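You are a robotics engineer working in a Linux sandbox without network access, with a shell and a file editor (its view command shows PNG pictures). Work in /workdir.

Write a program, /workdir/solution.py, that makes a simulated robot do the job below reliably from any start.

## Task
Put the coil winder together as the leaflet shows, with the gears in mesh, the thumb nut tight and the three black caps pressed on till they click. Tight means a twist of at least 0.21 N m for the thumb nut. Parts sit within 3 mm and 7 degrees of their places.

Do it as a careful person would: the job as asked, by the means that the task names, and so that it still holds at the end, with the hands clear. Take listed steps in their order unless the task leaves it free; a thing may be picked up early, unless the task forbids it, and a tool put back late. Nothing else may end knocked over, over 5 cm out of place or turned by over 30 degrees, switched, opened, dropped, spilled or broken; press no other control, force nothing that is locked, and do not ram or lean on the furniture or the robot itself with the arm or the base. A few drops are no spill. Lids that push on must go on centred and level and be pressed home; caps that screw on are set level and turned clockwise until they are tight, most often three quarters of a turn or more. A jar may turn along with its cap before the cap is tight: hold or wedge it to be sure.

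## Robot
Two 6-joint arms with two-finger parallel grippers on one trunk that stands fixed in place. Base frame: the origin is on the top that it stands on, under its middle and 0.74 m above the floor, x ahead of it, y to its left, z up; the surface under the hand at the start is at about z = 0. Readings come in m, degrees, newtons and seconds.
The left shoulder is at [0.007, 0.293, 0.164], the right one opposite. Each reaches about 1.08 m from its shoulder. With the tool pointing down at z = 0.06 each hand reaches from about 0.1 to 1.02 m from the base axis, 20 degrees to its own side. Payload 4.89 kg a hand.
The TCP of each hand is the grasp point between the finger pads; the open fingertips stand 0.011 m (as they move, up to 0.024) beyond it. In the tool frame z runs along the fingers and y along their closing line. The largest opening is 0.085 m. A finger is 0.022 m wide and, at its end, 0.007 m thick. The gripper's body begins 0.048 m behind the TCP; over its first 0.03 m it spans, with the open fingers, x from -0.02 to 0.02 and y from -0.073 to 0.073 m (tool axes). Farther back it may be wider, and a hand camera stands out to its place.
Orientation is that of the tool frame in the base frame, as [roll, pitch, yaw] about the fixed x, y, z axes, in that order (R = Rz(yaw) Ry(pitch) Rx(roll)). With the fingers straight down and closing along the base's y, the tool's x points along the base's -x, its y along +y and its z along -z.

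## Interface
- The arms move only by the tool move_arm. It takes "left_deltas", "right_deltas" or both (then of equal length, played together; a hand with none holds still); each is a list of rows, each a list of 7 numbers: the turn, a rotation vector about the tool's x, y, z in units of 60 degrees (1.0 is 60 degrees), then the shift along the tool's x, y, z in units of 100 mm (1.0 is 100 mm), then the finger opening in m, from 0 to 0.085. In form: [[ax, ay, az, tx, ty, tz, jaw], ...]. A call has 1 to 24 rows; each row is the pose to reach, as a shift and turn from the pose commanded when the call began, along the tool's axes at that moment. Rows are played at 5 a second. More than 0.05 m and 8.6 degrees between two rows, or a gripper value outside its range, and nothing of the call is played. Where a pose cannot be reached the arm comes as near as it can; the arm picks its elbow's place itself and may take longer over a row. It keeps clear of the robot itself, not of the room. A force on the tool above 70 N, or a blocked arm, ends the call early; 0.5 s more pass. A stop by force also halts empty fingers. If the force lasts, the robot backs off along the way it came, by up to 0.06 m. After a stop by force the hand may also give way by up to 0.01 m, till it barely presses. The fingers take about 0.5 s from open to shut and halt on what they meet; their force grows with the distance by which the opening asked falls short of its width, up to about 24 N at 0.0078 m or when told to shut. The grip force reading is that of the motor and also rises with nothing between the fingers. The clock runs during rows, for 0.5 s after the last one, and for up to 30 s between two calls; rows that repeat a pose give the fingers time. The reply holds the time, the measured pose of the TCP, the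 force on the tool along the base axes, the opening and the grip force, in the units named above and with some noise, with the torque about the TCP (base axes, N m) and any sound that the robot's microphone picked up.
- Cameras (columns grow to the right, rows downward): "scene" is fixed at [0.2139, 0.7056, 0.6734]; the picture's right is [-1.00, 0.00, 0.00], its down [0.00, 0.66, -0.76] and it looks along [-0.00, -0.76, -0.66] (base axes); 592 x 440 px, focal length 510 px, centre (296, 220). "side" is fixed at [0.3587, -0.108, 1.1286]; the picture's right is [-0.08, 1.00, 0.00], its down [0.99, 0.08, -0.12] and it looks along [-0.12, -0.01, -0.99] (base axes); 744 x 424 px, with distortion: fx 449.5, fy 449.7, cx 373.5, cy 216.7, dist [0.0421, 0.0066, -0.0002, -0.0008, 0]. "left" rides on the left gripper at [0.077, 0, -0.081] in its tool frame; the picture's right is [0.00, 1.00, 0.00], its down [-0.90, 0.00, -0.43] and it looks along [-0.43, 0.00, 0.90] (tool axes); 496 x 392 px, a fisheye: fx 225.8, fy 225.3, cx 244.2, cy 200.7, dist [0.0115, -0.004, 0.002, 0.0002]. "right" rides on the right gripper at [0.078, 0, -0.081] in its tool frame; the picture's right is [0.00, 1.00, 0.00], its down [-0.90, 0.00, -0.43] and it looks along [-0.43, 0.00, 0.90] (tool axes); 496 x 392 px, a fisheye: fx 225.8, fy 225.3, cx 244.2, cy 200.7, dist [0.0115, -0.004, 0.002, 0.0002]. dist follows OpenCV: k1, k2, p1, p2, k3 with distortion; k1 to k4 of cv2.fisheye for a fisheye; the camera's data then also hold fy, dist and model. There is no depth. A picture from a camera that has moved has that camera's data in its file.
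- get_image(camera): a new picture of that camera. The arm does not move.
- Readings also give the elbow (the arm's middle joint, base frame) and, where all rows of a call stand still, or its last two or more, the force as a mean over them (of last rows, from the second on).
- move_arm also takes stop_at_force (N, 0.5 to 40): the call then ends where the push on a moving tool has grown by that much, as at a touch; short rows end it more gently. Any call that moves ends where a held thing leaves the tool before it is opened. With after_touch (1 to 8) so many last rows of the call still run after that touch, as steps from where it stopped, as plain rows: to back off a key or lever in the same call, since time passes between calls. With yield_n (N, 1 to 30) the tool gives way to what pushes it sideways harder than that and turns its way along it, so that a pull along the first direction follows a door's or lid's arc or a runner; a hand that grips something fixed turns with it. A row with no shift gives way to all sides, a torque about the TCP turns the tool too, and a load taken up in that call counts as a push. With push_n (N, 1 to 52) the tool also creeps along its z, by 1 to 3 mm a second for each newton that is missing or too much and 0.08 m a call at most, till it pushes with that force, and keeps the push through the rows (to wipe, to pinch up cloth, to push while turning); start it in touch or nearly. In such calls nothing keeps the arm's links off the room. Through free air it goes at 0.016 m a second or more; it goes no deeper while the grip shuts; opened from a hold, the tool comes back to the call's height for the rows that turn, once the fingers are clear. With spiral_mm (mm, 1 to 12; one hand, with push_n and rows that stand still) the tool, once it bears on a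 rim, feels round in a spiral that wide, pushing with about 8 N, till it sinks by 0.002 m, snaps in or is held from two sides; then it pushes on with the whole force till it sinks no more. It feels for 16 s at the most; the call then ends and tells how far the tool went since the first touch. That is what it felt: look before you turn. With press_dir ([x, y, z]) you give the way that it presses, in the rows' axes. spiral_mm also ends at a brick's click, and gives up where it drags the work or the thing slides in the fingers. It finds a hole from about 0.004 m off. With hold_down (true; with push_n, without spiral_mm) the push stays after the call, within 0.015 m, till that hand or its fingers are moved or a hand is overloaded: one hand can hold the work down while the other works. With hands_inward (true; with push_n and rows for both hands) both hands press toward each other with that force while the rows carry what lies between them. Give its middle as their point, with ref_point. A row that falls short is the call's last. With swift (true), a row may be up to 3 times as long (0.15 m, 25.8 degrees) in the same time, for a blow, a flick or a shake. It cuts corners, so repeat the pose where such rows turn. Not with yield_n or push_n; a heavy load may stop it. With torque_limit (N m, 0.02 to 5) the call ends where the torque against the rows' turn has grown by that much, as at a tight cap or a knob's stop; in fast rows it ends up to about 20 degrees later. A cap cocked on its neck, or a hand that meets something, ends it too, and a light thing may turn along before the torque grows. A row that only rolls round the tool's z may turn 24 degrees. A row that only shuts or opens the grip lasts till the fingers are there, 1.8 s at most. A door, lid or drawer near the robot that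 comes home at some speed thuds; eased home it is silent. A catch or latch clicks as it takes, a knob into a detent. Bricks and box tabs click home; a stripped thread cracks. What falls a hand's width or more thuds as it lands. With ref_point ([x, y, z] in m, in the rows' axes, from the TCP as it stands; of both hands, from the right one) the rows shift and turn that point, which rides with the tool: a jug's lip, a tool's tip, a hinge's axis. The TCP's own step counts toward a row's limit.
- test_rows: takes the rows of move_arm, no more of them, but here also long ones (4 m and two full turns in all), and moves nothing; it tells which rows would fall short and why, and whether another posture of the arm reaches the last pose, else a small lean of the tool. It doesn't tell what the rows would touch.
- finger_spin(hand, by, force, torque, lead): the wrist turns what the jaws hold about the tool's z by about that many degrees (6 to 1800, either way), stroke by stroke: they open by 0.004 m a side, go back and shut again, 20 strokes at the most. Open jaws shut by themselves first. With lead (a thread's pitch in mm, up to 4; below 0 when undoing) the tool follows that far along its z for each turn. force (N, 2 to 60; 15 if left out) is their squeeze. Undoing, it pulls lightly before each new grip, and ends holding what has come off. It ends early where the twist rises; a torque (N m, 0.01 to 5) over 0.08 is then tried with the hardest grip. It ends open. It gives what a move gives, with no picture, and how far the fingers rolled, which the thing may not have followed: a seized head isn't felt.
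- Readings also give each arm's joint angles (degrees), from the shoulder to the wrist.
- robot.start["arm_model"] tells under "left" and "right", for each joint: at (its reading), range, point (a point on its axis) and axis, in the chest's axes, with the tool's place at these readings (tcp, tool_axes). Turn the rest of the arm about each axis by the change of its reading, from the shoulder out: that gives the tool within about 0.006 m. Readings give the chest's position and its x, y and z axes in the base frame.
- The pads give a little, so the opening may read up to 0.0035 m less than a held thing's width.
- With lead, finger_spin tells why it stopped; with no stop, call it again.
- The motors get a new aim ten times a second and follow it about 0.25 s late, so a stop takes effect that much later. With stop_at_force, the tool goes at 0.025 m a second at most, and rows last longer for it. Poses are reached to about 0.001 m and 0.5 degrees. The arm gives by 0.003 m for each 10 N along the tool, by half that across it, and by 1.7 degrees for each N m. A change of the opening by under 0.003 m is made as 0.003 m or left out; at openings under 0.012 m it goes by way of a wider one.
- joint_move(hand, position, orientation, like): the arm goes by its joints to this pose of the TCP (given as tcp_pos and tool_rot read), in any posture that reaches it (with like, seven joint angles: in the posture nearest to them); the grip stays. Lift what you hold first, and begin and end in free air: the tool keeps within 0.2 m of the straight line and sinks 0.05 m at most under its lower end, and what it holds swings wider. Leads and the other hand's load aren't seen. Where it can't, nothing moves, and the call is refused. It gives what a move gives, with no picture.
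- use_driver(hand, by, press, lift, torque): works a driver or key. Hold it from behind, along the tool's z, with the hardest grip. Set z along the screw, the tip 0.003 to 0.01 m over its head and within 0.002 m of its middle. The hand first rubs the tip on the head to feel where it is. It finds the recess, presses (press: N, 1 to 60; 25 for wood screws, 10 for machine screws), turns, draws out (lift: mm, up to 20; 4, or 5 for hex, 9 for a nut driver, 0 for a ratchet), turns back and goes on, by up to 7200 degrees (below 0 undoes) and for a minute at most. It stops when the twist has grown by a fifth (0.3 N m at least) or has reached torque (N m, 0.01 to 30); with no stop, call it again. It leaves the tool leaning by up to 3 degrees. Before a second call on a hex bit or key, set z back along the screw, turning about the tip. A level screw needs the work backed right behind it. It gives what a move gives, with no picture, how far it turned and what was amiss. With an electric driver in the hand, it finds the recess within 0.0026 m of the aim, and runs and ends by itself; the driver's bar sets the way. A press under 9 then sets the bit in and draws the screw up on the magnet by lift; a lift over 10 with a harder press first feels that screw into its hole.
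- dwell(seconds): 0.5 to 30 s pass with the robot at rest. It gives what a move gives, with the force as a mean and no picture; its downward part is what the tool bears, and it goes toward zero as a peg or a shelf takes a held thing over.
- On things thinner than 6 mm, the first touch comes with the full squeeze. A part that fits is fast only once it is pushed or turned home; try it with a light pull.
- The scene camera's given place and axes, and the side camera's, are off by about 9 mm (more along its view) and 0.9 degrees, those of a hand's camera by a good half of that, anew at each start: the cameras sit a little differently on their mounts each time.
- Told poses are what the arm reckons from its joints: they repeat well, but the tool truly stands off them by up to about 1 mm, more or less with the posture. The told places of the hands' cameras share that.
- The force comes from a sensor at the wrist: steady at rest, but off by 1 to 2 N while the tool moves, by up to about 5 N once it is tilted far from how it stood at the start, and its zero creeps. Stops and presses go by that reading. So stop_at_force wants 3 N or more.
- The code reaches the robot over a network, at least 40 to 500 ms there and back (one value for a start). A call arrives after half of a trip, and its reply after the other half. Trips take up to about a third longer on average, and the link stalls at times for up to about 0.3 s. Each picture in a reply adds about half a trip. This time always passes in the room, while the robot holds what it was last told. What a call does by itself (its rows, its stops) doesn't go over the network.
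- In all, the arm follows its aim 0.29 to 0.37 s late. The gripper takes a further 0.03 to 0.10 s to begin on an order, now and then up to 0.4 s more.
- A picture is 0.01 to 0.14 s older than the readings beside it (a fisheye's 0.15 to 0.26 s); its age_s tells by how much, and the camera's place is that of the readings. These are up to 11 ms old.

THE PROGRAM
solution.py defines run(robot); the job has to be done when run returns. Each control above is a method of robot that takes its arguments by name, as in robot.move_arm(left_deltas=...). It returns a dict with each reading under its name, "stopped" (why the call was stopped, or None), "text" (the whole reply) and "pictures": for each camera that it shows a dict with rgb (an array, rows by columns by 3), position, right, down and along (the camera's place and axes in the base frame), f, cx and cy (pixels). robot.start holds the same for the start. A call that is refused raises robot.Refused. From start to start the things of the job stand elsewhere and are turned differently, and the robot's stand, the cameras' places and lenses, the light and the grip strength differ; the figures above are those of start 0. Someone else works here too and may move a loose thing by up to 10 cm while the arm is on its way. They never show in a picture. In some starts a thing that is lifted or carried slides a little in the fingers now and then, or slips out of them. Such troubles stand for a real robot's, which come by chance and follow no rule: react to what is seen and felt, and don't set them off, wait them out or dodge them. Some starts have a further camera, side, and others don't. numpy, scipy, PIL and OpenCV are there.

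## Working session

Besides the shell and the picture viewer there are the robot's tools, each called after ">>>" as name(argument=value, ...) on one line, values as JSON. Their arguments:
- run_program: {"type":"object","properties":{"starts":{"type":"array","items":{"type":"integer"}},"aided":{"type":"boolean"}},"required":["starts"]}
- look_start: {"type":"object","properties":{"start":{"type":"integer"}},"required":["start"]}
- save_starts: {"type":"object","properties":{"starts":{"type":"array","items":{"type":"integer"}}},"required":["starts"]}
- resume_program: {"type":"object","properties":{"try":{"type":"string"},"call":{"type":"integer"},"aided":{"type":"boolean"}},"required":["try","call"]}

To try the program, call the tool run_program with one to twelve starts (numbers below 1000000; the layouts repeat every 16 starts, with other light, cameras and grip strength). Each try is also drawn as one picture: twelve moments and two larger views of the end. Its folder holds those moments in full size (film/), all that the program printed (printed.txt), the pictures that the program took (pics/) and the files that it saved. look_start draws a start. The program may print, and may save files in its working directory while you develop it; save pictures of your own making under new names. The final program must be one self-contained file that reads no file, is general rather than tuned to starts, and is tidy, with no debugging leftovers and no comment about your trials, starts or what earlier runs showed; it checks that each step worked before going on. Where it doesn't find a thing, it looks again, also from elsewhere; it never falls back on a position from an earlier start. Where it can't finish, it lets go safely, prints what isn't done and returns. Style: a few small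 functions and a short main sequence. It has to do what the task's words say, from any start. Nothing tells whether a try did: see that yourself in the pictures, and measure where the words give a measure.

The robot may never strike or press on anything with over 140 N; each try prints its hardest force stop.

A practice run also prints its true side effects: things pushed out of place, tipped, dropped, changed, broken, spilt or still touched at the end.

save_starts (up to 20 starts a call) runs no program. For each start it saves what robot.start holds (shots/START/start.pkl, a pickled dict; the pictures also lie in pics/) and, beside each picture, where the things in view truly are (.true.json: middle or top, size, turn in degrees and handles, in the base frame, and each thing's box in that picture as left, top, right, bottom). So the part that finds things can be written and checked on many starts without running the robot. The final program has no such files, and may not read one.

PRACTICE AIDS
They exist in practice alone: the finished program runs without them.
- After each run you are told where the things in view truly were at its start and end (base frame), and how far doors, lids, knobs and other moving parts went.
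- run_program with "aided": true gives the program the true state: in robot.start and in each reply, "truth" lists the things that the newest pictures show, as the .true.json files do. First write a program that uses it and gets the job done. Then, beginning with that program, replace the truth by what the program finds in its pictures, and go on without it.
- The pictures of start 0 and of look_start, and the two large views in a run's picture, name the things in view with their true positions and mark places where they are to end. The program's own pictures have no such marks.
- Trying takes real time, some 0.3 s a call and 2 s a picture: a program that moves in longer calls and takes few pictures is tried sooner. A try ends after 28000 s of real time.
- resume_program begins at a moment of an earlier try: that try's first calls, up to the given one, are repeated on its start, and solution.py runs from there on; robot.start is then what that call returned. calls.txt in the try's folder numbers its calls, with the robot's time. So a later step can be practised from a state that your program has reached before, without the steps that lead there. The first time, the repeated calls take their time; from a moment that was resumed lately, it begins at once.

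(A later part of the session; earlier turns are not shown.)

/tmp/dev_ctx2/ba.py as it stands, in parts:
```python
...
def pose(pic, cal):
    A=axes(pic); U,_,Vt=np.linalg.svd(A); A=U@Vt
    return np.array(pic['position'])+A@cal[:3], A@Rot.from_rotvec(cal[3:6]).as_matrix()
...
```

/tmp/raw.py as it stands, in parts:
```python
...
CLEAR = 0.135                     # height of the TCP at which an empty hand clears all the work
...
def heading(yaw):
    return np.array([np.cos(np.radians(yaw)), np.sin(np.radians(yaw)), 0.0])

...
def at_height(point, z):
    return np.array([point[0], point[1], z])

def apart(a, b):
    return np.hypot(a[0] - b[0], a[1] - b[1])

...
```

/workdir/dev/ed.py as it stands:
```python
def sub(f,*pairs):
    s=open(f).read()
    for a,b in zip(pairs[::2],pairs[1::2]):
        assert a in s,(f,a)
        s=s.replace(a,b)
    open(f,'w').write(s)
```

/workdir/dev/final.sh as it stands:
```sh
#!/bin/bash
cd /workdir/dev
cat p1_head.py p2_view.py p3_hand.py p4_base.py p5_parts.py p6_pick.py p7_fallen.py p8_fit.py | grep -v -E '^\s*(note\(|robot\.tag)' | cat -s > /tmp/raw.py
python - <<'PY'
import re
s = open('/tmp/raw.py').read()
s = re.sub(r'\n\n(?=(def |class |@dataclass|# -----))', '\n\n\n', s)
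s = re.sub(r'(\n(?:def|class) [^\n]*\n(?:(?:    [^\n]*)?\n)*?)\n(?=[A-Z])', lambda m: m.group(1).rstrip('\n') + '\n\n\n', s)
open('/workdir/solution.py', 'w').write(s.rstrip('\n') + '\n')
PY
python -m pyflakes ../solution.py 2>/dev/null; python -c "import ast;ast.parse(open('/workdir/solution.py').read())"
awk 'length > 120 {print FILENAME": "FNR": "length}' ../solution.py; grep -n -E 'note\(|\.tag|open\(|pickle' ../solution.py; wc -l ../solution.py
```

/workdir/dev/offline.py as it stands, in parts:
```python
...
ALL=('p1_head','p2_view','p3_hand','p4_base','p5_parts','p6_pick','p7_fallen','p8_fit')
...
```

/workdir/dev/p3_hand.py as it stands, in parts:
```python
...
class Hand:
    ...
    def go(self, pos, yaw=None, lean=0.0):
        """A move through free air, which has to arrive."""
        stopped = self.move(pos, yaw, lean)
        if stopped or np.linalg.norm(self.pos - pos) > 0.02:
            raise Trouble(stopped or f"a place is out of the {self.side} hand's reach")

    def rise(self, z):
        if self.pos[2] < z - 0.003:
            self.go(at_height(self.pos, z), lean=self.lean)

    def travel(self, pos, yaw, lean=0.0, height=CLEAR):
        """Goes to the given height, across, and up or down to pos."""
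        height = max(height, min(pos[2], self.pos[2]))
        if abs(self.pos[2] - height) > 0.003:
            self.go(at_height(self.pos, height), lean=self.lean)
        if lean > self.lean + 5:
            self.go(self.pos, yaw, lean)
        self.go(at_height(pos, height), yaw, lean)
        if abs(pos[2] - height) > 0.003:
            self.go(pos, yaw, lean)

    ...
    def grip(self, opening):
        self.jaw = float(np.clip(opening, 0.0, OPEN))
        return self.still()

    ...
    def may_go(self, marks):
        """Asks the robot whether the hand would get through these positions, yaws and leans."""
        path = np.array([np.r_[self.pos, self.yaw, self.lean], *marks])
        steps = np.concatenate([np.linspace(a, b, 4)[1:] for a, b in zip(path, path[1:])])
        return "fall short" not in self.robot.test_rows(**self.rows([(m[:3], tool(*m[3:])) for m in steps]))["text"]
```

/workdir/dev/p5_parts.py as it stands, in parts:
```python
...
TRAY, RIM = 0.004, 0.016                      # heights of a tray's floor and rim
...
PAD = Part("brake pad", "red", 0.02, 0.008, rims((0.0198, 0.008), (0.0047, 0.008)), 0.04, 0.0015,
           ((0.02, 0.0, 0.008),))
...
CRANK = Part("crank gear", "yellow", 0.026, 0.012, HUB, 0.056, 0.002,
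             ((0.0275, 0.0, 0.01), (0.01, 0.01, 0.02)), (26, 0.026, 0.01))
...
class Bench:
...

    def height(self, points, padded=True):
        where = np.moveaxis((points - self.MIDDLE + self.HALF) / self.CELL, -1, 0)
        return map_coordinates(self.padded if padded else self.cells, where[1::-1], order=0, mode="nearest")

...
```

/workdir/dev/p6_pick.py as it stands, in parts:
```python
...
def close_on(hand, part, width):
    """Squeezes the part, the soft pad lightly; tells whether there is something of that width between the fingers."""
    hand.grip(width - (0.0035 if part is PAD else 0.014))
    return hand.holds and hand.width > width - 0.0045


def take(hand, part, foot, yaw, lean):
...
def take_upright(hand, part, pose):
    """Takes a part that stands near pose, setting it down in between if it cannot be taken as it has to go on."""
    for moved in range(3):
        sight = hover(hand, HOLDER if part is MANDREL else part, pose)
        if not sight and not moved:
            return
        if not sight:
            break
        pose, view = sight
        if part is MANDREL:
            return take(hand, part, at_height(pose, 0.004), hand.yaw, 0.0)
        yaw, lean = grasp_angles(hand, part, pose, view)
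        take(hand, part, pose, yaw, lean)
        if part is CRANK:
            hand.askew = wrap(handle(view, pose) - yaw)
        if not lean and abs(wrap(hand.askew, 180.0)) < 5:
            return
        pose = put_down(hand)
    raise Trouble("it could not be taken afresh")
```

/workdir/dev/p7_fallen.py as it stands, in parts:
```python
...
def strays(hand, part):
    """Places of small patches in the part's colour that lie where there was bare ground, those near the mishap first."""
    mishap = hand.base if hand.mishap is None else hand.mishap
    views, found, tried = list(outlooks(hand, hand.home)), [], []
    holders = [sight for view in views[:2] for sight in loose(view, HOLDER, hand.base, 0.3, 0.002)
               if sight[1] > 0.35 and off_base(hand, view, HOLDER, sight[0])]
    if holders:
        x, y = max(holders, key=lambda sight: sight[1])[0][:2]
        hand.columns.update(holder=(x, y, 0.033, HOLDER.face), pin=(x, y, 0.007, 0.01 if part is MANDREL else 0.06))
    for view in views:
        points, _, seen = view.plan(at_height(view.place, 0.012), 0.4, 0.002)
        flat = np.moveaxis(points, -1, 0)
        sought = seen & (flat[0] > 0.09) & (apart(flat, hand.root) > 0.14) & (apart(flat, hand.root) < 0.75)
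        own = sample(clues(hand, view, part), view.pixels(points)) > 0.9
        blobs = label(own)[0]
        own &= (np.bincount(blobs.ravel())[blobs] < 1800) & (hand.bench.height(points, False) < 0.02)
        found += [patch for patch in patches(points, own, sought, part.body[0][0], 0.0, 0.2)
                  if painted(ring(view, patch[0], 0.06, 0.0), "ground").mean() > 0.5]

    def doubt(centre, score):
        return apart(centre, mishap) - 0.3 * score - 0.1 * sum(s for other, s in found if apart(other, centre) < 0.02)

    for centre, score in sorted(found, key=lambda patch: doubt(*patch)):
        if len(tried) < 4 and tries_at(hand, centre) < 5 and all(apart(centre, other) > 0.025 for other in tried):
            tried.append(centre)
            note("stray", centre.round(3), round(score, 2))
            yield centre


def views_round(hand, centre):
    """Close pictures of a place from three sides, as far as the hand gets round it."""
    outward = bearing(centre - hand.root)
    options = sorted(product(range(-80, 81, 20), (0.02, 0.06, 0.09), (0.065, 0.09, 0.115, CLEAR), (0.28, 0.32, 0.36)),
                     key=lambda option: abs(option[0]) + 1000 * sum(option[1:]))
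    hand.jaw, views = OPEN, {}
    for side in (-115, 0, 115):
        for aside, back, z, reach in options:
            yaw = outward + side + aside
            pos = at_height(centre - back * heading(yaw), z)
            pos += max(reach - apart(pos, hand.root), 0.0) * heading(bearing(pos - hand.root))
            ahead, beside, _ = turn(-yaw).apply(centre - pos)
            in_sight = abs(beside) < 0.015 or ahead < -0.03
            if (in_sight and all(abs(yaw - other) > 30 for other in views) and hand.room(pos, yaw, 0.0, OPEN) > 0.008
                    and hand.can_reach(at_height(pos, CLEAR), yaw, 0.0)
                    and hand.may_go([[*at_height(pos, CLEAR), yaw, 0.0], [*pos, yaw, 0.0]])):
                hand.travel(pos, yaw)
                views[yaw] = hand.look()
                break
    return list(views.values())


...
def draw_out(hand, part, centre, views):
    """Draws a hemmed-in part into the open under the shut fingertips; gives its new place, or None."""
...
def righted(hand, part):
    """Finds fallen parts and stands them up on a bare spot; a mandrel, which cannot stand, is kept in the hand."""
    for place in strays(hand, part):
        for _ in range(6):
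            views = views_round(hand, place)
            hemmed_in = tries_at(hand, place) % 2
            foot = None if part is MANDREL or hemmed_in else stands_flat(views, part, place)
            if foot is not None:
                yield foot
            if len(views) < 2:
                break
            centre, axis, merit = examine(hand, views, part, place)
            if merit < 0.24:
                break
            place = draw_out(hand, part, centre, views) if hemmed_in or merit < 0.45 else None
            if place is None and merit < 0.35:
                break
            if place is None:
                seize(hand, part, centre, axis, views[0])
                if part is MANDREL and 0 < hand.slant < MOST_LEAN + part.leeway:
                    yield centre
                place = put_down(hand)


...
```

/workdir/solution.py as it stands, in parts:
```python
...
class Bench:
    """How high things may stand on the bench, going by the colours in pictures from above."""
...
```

```bash
cd /workdir/runs; for r in 00*_* 01[0-5]_*; do [ -f $r/log.txt ] && { echo -n "$r: "; awk '/^# STEP/{p=$3 $4} /grip</ && p=="brakepad" {match($0,/w=[0-9.]+ g=[0-9.]+/); printf "%s; ", substr($0,RSTART,RLENGTH)}' $r/log.txt | cut -c1-150; echo; }; done 2>/dev/null | grep "w=" | head -20; ls | head -30 | tr '\n' ' '
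```

```text
012_start0: w=37.2 g=1.6; w=51.2 g=0.0; w=37.2 g=1.9; w=50.8 g=0.1; w=37.5 g=1.3; w=51.5 g=0.0; 
012_start1: w=36.9 g=2.6; w=50.7 g=0.0; w=38.0 g=0.2; w=50.7 g=0.0; w=37.2 g=2.1; w=51.1 g=0.1; 
012_start10: w=37.2 g=1.4; w=50.7 g=0.0; w=38.0 g=0.0; w=51.2 g=0.1; w=36.4 g=0.1; w=50.4 g=0.1; w=36.4 g=0.1; w=50.4 g=0.1; w=37.2 g=2.3; w=50.7 g=0.0; w=37.2 g=2
012_start4: w=37.2 g=1.8; w=50.8 g=0.1; w=37.2 g=1.6; w=51.2 g=0.1; w=36.7 g=2.5; w=52.0 g=0.0; 
013_start10: w=37.2 g=2.3; w=50.7 g=0.1; w=36.9 g=1.3; w=50.7 g=0.0; w=37.2 g=2.4; w=50.7 g=0.0; 
013_start11: w=37.2 g=2.7; w=51.2 g=0.0; w=37.2 g=2.9; w=51.2 g=0.0; w=36.4 g=3.2; w=50.0 g=0.0; 
013_start17: w=36.7 g=2.0; w=50.8 g=0.0; w=36.0 g=2.7; w=50.0 g=0.1; w=37.6 g=1.7; w=51.1 g=0.1; 
013_start2: w=37.2 g=2.1; w=50.8 g=0.1; w=36.7 g=3.6; w=50.0 g=0.1; w=37.2 g=2.4; w=51.2 g=0.0; 
013_start26: w=37.4 g=2.4; w=50.7 g=0.0; w=36.6 g=1.5; w=50.3 g=0.0; w=37.4 g=2.6; w=52.5 g=0.1; 
013_start3: w=37.3 g=2.3; w=52.1 g=0.1; w=36.7 g=3.2; w=50.5 g=0.0; w=36.7 g=3.2; w=50.5 g=0.1; 
013_start33: w=37.3 g=2.0; w=50.8 g=0.0; w=36.7 g=2.2; w=50.8 g=0.0; w=37.3 g=2.0; w=52.1 g=0.1; 
013_start5: w=37.3 g=2.0; w=51.3 g=0.0; w=37.3 g=2.2; w=51.3 g=0.0; w=37.3 g=2.9; w=50.8 g=0.1; 
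013_start6: w=37.2 g=2.0; w=50.7 g=0.1; w=37.2 g=2.1; w=50.7 g=0.0; w=37.2 g=2.6; w=50.7 g=0.1; 
013_start7: w=37.2 g=2.0; w=50.7 g=0.2; w=38.5 g=0.5; w=49.9 g=0.0; w=37.2 g=2.9; w=51.2 g=0.1; 
013_start8: w=37.2 g=2.6; w=50.8 g=0.1; w=36.8 g=1.9; w=50.8 g=0.0; 
013_start9: w=37.2 g=2.6; w=50.7 g=0.0; w=37.2 g=2.5; w=50.7 g=0.1; w=37.2 g=3.1; w=50.7 g=0.1; 
014_start1: w=36.9 g=2.2; 
014_start5: w=37.3 g=2.6; w=51.3 g=0.0; w=37.3 g=2.0; 
014_start7: w=37.2 g=1.7; w=50.7 g=0.1; w=36.4 g=3.8; 
014_start8: w=37.2 g=2.5; 
002_start0 003_start0 004_start0 005_start0 006_start0 007_start1 007_start10 007_start11 007_start13 007_start15 007_start2 007_start3 007_start4 007_start5 007_start6 007_start8 007_start9 008_start1 009_start1 009_start10 010_start1 010_start10 011_start10 012_start0 012_start1 012_start10 012_start4 013_start10 013_start11 013_start17 
```

```bash
cd /workdir/runs; for r in 002_start0 003_start0 004_start0 005_start0 006_start0; do echo "== $r"; ls $r | head -5 | tr '\n' ' '; grep -i -m12 -E "pad|w=3|width" $r/printed.txt | cut -c1-220; done 2>/dev/null | head -60
```

```text
== 002_start0
base_0.pkl base_1.pkl base_2.pkl calls.txt film dict_keys(['stopped', 'text', 'time_s', 'left_tcp_pos', 'left_tool_rot', 'left_contact_force', 'left_ft_torque', 'left_gripper_width', 'left_gripper_force', 'left_joint angles', 'left_elbow', 'right_tcp_pos', 'right_tool
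[{'name': 'brake pad', 'centre': [0.166, 0.198, 0.008], 'size': [0.04, 0.04, 0.008], 'yaw': -72.0, 'tilt': 0, 'foot_top_z': [0.004, 0.012]}, {'name': 'brake pad', 'centre': [0.336, 0.158, 0.008], 'size': [0.04, 0.04, 0.0
left_gripper_width: 0.0853
right_gripper_width: 0.0853
chest axes: [[1.0, 0.0, 0.0], [0.0, 1.0, 0.0], [0.0, 0.0, 1.0]] dict_keys(['stopped', 'text', 'time_s', 'left_tcp_pos', 'left_tool_rot', 'left_contact_force', 'left_ft_torque', 'left_gripper_width', 'left_gripper_force',
== 003_start0
base_left_0.pkl base_left_1.pkl base_left_10.pkl base_left_11.pkl base_left_2.pkl {'stopped': None, 'text': "left hand would fall short: row 1 (row 1: the arm would meet the robot's body; short by 0.152 m and 0.0 degrees; no clear posture reaches the last pose from here; it does with the tool turned b
{'stopped': None, 'text': "left hand would fall short: row 1 (row 1: the arm would meet the robot's body; short by 0.118 m and 20.0 degrees; no clear posture reaches the last pose from here)", 'left hand would fall short
{'stopped': None, 'text': 'left hand would fall short: row 1 (row 1: joint 3 at its end (1 is at the shoulder); short by 0.037 m and 0.0 degrees; no clear posture reaches the last pose from here; it does with the tool tu
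{'stopped': None, 'text': "left hand would fall short: row 1 (row 1: the arm would meet the robot's body; short by 0.008 m and 0.0 degrees; no clear posture reaches the last pose from here; it does with the tool turned b
brake pad None [0.3526 0.1582 0.0535]
== 004_start0
calls.txt film film.png pics printed.txt == 005_start0
calls.txt done_brak0.pkl done_brak1.pkl done_pres0.pkl done_wire0.pkl [24] pre: p=[365.9 -51.2  39.4] rot=[-180.0, 0.4, -180.0] F=[ 0.6 -0.2  0.3] T=[0.03 0.09 0.01] w=30.1 g=0.0 
[27] touch 0.03 tip 0.0233: p=[365.6 -51.1  37.2] rot=[-180.0, 0.4, -180.0] F=[1.1 0.4 0.7] T=[-0.05  0.15  0.02] w=30.1 g=0.1 ["stopped in row 9 (left hand): the force on the tool changed by as much as was asked; the co
[28] dwell: p=[365.6 -51.1  37.2] rot=[-180.0, 0.4, -180.0] F=[1.4 0.4 0. ] T=[-0.05  0.19  0.01] w=30.1 g=0.0 
== brake pad
    truth brake pad [([0.166, 0.198, 0.008], -72.0, 0, [0.004, 0.012]), ([0.336, 0.159, 0.117], -74.0, 0, [0.113, 0.121])]
    truth brake pad [([0.166, 0.198, 0.008], -72.0, 0, [0.004, 0.012]), ([0.327, 0.029, 0.093], -74.0, 0, [0.089, 0.097])]
    truth brake pad [([0.166, 0.198, 0.008], -72.0, 0, [0.004, 0.012]), ([0.327, 0.028, 0.091], -74.0, 1, [0.087, 0.095])]
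    truth brake pad [([0.166, 0.198, 0.008], -72.0, 0, [0.004, 0.012]), ([0.327, 0.028, 0.018], -66.0, 0, [0.014, 0.022])]
== brake pad
    truth brake pad [([0.165, 0.199, 0.117], -73.0, 0, [0.113, 0.121]), ([0.327, 0.028, 0.018], -66.0, 0, [0.014, 0.022])]
    truth brake pad [([0.325, 0.043, 0.081], -71.0, 43, [0.062, 0.101]), ([0.327, 0.028, 0.018], -66.0, 0, [0.014, 0.022])]
    truth brake pad [([0.32, 0.08, 0.019], 75.0, 176, [0.013, 0.025]), ([0.327, 0.028, 0.018], -66.0, 0, [0.014, 0.022])]
== 006_start0
calls.txt film film.png pics printed.txt 
```

```bash
cd /workdir/runs; grep -A9 -m1 "== brake pad" 005_start0/printed.txt | cut -c1-230; grep -n -E "^\[[0-9]+\].*(grip|close|shut)" 005_start0/printed.txt | cut -c1-200 | head -12; grep -E "^\[(3[0-9]|4[0-9])\]" 005_start0/printed.txt | cut -c1-170 | head -24
```

```text
== brake pad
[106] down: p=[335.6 158.5  27.1] rot=[-179.7, 0.2, -179.8] F=[ 0.5 -0.4  1.3] T=[0.05 0.08 0.03] w=53.6 g=0.0 
[108] shut: p=[335.8 158.6  27.9] rot=[-179.8, 0.2, -179.8] F=[0.5 0.1 3.6] T=[0.01 0.18 0.02] w=28.8 g=21.2 
[110] up: p=[335.6 158.6 137.5] rot=[-179.8, 0.2, -179.8] F=[ 0.8 -0.1  0.4] T=[0.01 0.12 0.  ] w=28.8 g=21.5 
    truth brake pad [([0.166, 0.198, 0.008], -72.0, 0, [0.004, 0.012]), ([0.336, 0.159, 0.117], -74.0, 0, [0.113, 0.121])]
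[116] over: p=[326.6  29.1 113.1] rot=[-179.9, -0.1, 179.8] F=[ 1.1 -0.8 -0.6] T=[0.1  0.16 0.01] w=28.8 g=21.4 
    truth brake pad [([0.166, 0.198, 0.008], -72.0, 0, [0.004, 0.012]), ([0.327, 0.029, 0.093], -74.0, 0, [0.089, 0.097])]
[117] enter: p=[326.7  29.2 112. ] rot=[-179.9, -0.1, 179.8] F=[ 0.8 -1.1  0.1] T=[0.14 0.11 0.01] w=28.8 g=21.6 ["stopped in row 5 (left hand): the force on the tool changed by as much as was asked; the commanded pose now lies on
[124] spiral: p=[326.2  27.5 110.7] rot=[179.5, 0.4, 179.9] F=[-0.4 -0.1  0.7] T=[0.12 0.02 0.01] w=28.8 g=21.3 ['the left tool went since the first touch: [-0.0004, -0.0015, -0.0011]', 'stopped in row 4 (left hand): it sank and b
[125] seat: p=[326.7  27.6 110.6] rot=[179.5, 0.5, 179.9] F=[-0.1 -0.4  0.5] T=[ 0.08 -0.02  0.01] w=28.8 g=22.1 ["stopped in row 2 (left hand): the force on the tool changed by as much as was asked; the commanded pose now lies on
19:[108] shut: p=[335.8 158.6  27.9] rot=[-179.8, 0.2, -179.8] F=[0.5 0.1 3.6] T=[0.01 0.18 0.02] w=28.8 g=21.2 
32:[139] shut: p=[304.4 236.1  25.6] rot=[180.0, 0.0, 179.9] F=[-0.4  0.2  4. ] T=[-0.07  0.11 -0.04] w=52.4 g=23.3 
45:[172] shut: p=[166.1 197.5  32.8] rot=[-179.9, 0.0, 180.0] F=[-0.6  0.   3.5] T=[0.08 0.03 0.02] w=29.5 g=20.5 
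58:[209] shut: p=[265.1 135.3  28.7] rot=[-179.8, 0.1, -180.0] F=[-0.7 -0.8  0.2] T=[ 0.09 -0.09  0.01] w=31.3 g=23.6 
69:[240] shut: p=[231.7 218.8  29.5] rot=[-179.9, 0.2, 180.0] F=[-0.1 -0.4  0.8] T=[ 0.03 -0.02  0.01] w=29.1 g=24.1 
[33] pre: p=[364.8 -50.1  35.4] rot=[-180.0, -0.1, -180.0] F=[ 0.5  0.1 -0.1] T=[-0.01  0.07  0.02] w=54.9 g=0.0 
[35] touch 0.055 tip 0.0198: p=[365.  -50.1  33.8] rot=[-180.0, -0.1, 179.9] F=[0.2 0.6 0.8] T=[-0.05  0.06  0.02] w=54.9 g=0.0 ["stopped in row 6 (left hand): the force 
[36] dwell: p=[365.  -50.1  33.8] rot=[-180.0, -0.1, 179.9] F=[-0.2  0.3  0.5] T=[-0.01  0.01  0.01] w=54.9 g=0.1 
[45] pre: p=[364.7 -49.   27. ] rot=[-180.0, 0.4, 179.9] F=[ 0.8 -0.5  0.4] T=[0.06 0.11 0.03] w=84.9 g=0.1 
[48] touch 0.085 tip 0.0110: p=[365.5 -49.1  24.7] rot=[-180.0, 0.4, 179.9] F=[ 0.7 -0.1  0.8] T=[-0.03  0.11  0.03] w=85.3 g=0.5 ["stopped in row 10 (left hand): the for
[49] dwell: p=[365.5 -49.1  24.7] rot=[-180.0, 0.4, 179.9] F=[ 0.8  0.  -0.1] T=[-0.04  0.13  0.02] w=85.3 g=0.3 
```

```bash
cd /workdir/runs; for r in 028_start100 028_start103 032_start231; do grep -B4 -A1 -E 'TROUBLE (idler|guide)' $r/log.txt | cut -c1-210; grep -A60 -E 'TROUBLE (idler|guide)' $r/log.txt | grep -m1 -E "LOOK.*(idler|pulley)" | cut -c1-200; echo; done;  for r in 028* 032* 033*; do awk '/^# STEP/{p=$3 $4; n+=(p=="brakepad")} /^# foot/ && p=="brakepad" {printf "%s:%s ", n, $3}' $r/log.txt; echo -n "| "; done
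```

```text
# on post [0.5577 0.0247] seat 0.0158
437 r 874s take<retake  p=[327.3 -17.2 105. ] y=90.1 t=0.1 F=[0.8, -0.4, -0.8] Tz=0.01 w=34.0 g=0.0 
438 r 877s take<retake {'stop_at_force': 5} p=[327.3 -17.   60.6] y=90.1 t=0.1 F=[0.3, -0.1, -0.9] Tz=0.0 w=34.0 g=0.1 
439 r 883s grip<close_on  p=[327.  -16.8  60.6] y=89.7 t=0.4 F=[-1.7, 0.2, -0.9] Tz=-0.01 w=8.0 g=4.7 
# TROUBLE idler gear it is not in the hand
440 r 884s grip<release  p=[327.  -16.8  60.6] y=89.7 t=0.4 F=[0.4, -0.6, -0.4] Tz=0.0 w=22.0 g=0.1 

# on post [0.5577 0.0291] seat 0.0158
356 r 844s take<retake  p=[326.7 -16.8 109.5] y=89.8 t=0.3 F=[0.2, -0.1, -0.1] Tz=0.01 w=34.0 g=0.1 
357 r 847s take<retake {'stop_at_force': 5} p=[326.  -16.9  65.1] y=89.8 t=0.2 F=[0.2, 0.4, 0.5] Tz=0.0 w=34.0 g=0.1 
358 r 849s grip<close_on  p=[326.9 -16.8  65.4] y=89.8 t=0.1 F=[3.1, 2.2, 0.1] Tz=0.01 w=8.0 g=28.2 
# TROUBLE idler gear it is not in the hand
359 r 850s grip<release  p=[325.7 -17.2  65.4] y=89.8 t=0.1 F=[0.6, 0.3, -0.2] Tz=0.0 w=21.6 g=0.1 

# hover [([0.2603, 0.2738, 0.004], np.float64(0.9)), ([0.3197, 0.1862, 0.004], np.float64(0.16))]
284 l 618s take<take_upright  p=[264.  271.3  74. ] y=-36.2 t=4.0 F=[-0.5, -0.6, -0.2] Tz=0.0 w=48.2 g=0.1 
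285 l 621s take<take_upright {'stop_at_force': 5} p=[260.9 274.8  29.2] y=-36.2 t=4.0 F=[0.5, -0.8, 1.0] Tz=0.01 w=48.2 g=0.1 
286 l 622s grip<close_on  p=[260.8 274.7  29.2] y=-36.2 t=3.8 F=[0.3, -0.3, 0.7] Tz=0.01 w=20.5 g=0.0 
# TROUBLE guide pulley it is not in the hand
287 l 624s grip<release  p=[260.8 274.7  29.2] y=-36.2 t=3.8 F=[0.2, -0.3, 0.3] Tz=0.01 w=34.6 g=0.1 
294 l LOOK on_post<fit guide pulley [343, 255, 11] yaw -87.0 tilt 0

1:0.0191 2:0.0609 | 1:0.0192 2:0.0609 | 1:0.0185 2:0.061 | 1:0.019 2:0.0616 | 1:0.0713 2:0.0855 2:0.0601 | 1:0.0857 1:0.0158 2:0.0665 | 1:0.081 2:0.0804 | 1:0.019 2:0.077 | 1:0.0189 2:0.0614 | 1:0.064 2:0.0709 | 1:0.0184 2:0.0817 | 1:0.0177 2:0.0601 2:0.0608 | 1:0.0657 2:0.0807 | 1:0.0182 2:0.0859 2:0.0603 | 1:0.0176 2:0.0619 | 1:0.0281 2:0.0854 2:0.0594 | 1:0.0191 2:0.0815 | 1:0.0707 2:0.0604 | 1:0.0197 2:0.0616 | 1:0.0181 2:0.0655 | 1:0.0198 2:0.086 2:0.0601 | 
```

```bash
cd /workdir/dev; python - <<'EOF'
from ed import sub
sub('p3_hand.py',
'''    def rise(self, z):
        if self.pos[2] < z - 0.003:
            self.go(at_height(self.pos, z), lean=self.lean)
''',
'''    def rise(self, z):
        """Goes straight up or, where the robot's body is in the way, back along the fingers."""
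        if self.pos[2] < z - 0.003:
            goal = at_height(self.pos, z)
            if abs(self.lean) > 2 and not self.may_go([[*goal, self.yaw, self.lean]]):
                goal += (z - self.pos[2]) * np.tan(np.radians(self.lean)) * heading(self.yaw)
            self.go(goal, lean=self.lean)
''',
'''        if abs(self.pos[2] - height) > 0.003:
            self.go(at_height(self.pos, height), lean=self.lean)
''',
'''        self.rise(height)
        if self.pos[2] > height + 0.003:
            self.go(at_height(self.pos, height), lean=self.lean)
''')
sub('p5_parts.py',
'''    def height(self, points, padded=True):''',
'''    def vacate(self, place, radius):
        rows, columns = (np.indices(self.cells.shape) * self.CELL - self.HALF)
        left_free = apart(place - self.MIDDLE, (columns, rows)) < radius + 0.008
        self.cells[left_free] = np.minimum(self.cells[left_free], RIM)

    def height(self, points, padded=True):''')
sub('p6_pick.py',
'''    hand.grip(width - (0.0035 if part is PAD else 0.014))
''',
'''    opening = width - (0.0035 if part is PAD else 0.014)
    if hand.grip(opening):
        hand.grip(width + 0.01)
        hand.grip(opening)
''',
'''        take(hand, part, pose, yaw, lean)
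        if part is CRANK:''',
'''        take(hand, part, pose, yaw, lean)
        hand.bench.vacate(pose[:3], part.radius)
        if part is CRANK:''')
sub('p7_fallen.py',
'''                break
            place = draw_out(''',
'''                break
            if apart(centre, place) > 0.025:
                place = centre
                continue
            place = draw_out(''',
'''    options = sorted(product(range(-80, 81, 20), (0.02, 0.06, 0.09), (0.065, 0.09, 0.115, CLEAR), (0.28, 0.32, 0.36)),
                     key=lambda option: abs(option[0]) + 1000 * sum(option[1:]))
''',
'''    options = product(range(-80, 81, 20), (0.02, 0.06, 0.09), (0.065, 0.09, 0.115, CLEAR), (0.28, 0.32, 0.36))
    options = sorted(options, key=lambda option: abs(option[0]) + 1000 * sum(option[1:]))
''')
EOF
./final.sh; ./build.sh spy.py; cat offline.py | head -40; cat common.py | head -60
```

```text
../solution.py: 883: 121
1300 ../solution.py
from drops import *
ALL=('p1_head','p2_view','p3_hand','p4_base','p5_parts','p6_pick','p7_fallen','p8_fit')
def fake_hand(d,g,done=0):
    h=g['Hand'].__new__(g['Hand']); h.side=d['side']; h.outward=1 if h.side=='left' else -1
    h.root=np.array([0.007,0.293*h.outward,0]); h.home=np.array([0.37,0.025+0.315*h.outward,0.3])
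    h.base=d['base']; h.columns={}; h.bench=g['Bench'](); h.mishap=None; h.misses=[]; h.may_go=lambda m:True; h.mount=d['mount']
    g['map_winder'](h,g['STEPS'][:done]); return h
import sys,pickle,json,glob,os,time; sys.path.insert(0,'/workdir/dev')
from show import *
np.set_printoptions(suppress=True,precision=4,linewidth=200)
STARTS=[1,2,3,4,5,6,8,9,10,11,13,15]
def use(*names):
    g=sys._getframe(1).f_globals
    for f in names or ('p1_head','p2_view','p3_hand','p4_base','p5_parts'): exec(compile(open(f'/workdir/dev/{f}.py').read(),f,'exec'),g)
def crop(d,v,c,h=60,k=2):
    px=v.pixels(np.asarray(c,float)).round().astype(int)
    im=np.pad(d['pic']['rgb'],((h,h),(h,h),(0,0)))[px[1]:px[1]+2*h,px[0]:px[0]+2*h][::-1,::-1]
    return cv2.resize(im,None,fx=k,fy=k,interpolation=cv2.INTER_CUBIC)
def viewof(d,mount=None):
    return sys._getframe(1).f_globals['View'](d['pic'],d['p'],d['mount'] if mount is None else mount,d.get('gain',1.0))
def overlay(d,v,c,outlines,h=40,k=6,col=(0,255,0)):
    px=v.pixels(np.asarray(c,float)).round().astype(int)
    im=np.pad(d['pic']['rgb'],((h,h),(h,h),(0,0)))[px[1]:px[1]+2*h,px[0]:px[0]+2*h]
    im=cv2.resize(im,None,fx=k,fy=k,interpolation=cv2.INTER_CUBIC)
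    for P in outlines:
        for q in (v.pixels(P)-px+h+0.5)*k: cv2.circle(im,(int(q[0]),int(q[1])),1,col,-1)
    return im[::-1,::-1]
def truth(d,name): return [t for t in d['truth'] if t['name']==name]
_T=pickle.load(open('/workdir/dev/T.pkl','rb'))
def loadp(f):
    d=pickle.load(open(f,'rb'))
    if not isinstance(d,dict) or 'pic' not in d: return None
    if 'gain' in d: d['gain']=d['gain']/d['gain'][1]
    else:
        t=_T.get((f.split('/')[-2].split('_')[-1],d.get('side')))
        d['gain']=np.ones(3) if t is None else np.array([0.76,1,0.958])*t[1]/t
    return d
def allp(pat='0[0-9][0-9]',most=700):
    for run in sorted(glob.glob(f'/workdir/runs/{pat}_start*')):
        for f in sorted(glob.glob(run+'/[0-9]*.pkl'),key=lambda f:int(os.path.basename(f)[:-4])):
            if int(os.path.basename(f)[:-4])>most: break
            try: d=loadp(f)
            except Exception: continue
            if d and d.get('truth') and d.get('base') is not None and 'who' in d and len(d.get('mount',[]))==6: yield f[14:],d
```

```bash
cd /workdir/dev; ./final.sh >/dev/null; sed -n 883p ../solution.py; python - <<'EOF'
from ed import sub
sub('p7_fallen.py','''"""Places of small patches in the part's colour that lie where there was bare ground, those near the mishap first."""''','''"""Places of small patches in the part's colour where there was bare ground, those near the mishap first."""''')
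EOF
./final.sh; ./build.sh spy.py; python - <<'EOF'
import sys; sys.path.insert(0,'/workdir/dev')
from offline import *
use(*ALL)
b=Bench(); b.cells=np.full((321,321),0.062,np.float32); b.vacate(np.array([0.22,0.38,0.004]),0.017)
print(b.height(np.array([[0.22,0.38,0],[0.24,0.38,0],[0.22,0.41,0],[0.38,0.22,0]]),False))
EOF
```

```text
    """Places of small patches in the part's colour that lie where there was bare ground, those near the mishap first."""
1300 ../solution.py
[0.016 0.016 0.062 0.062]
```

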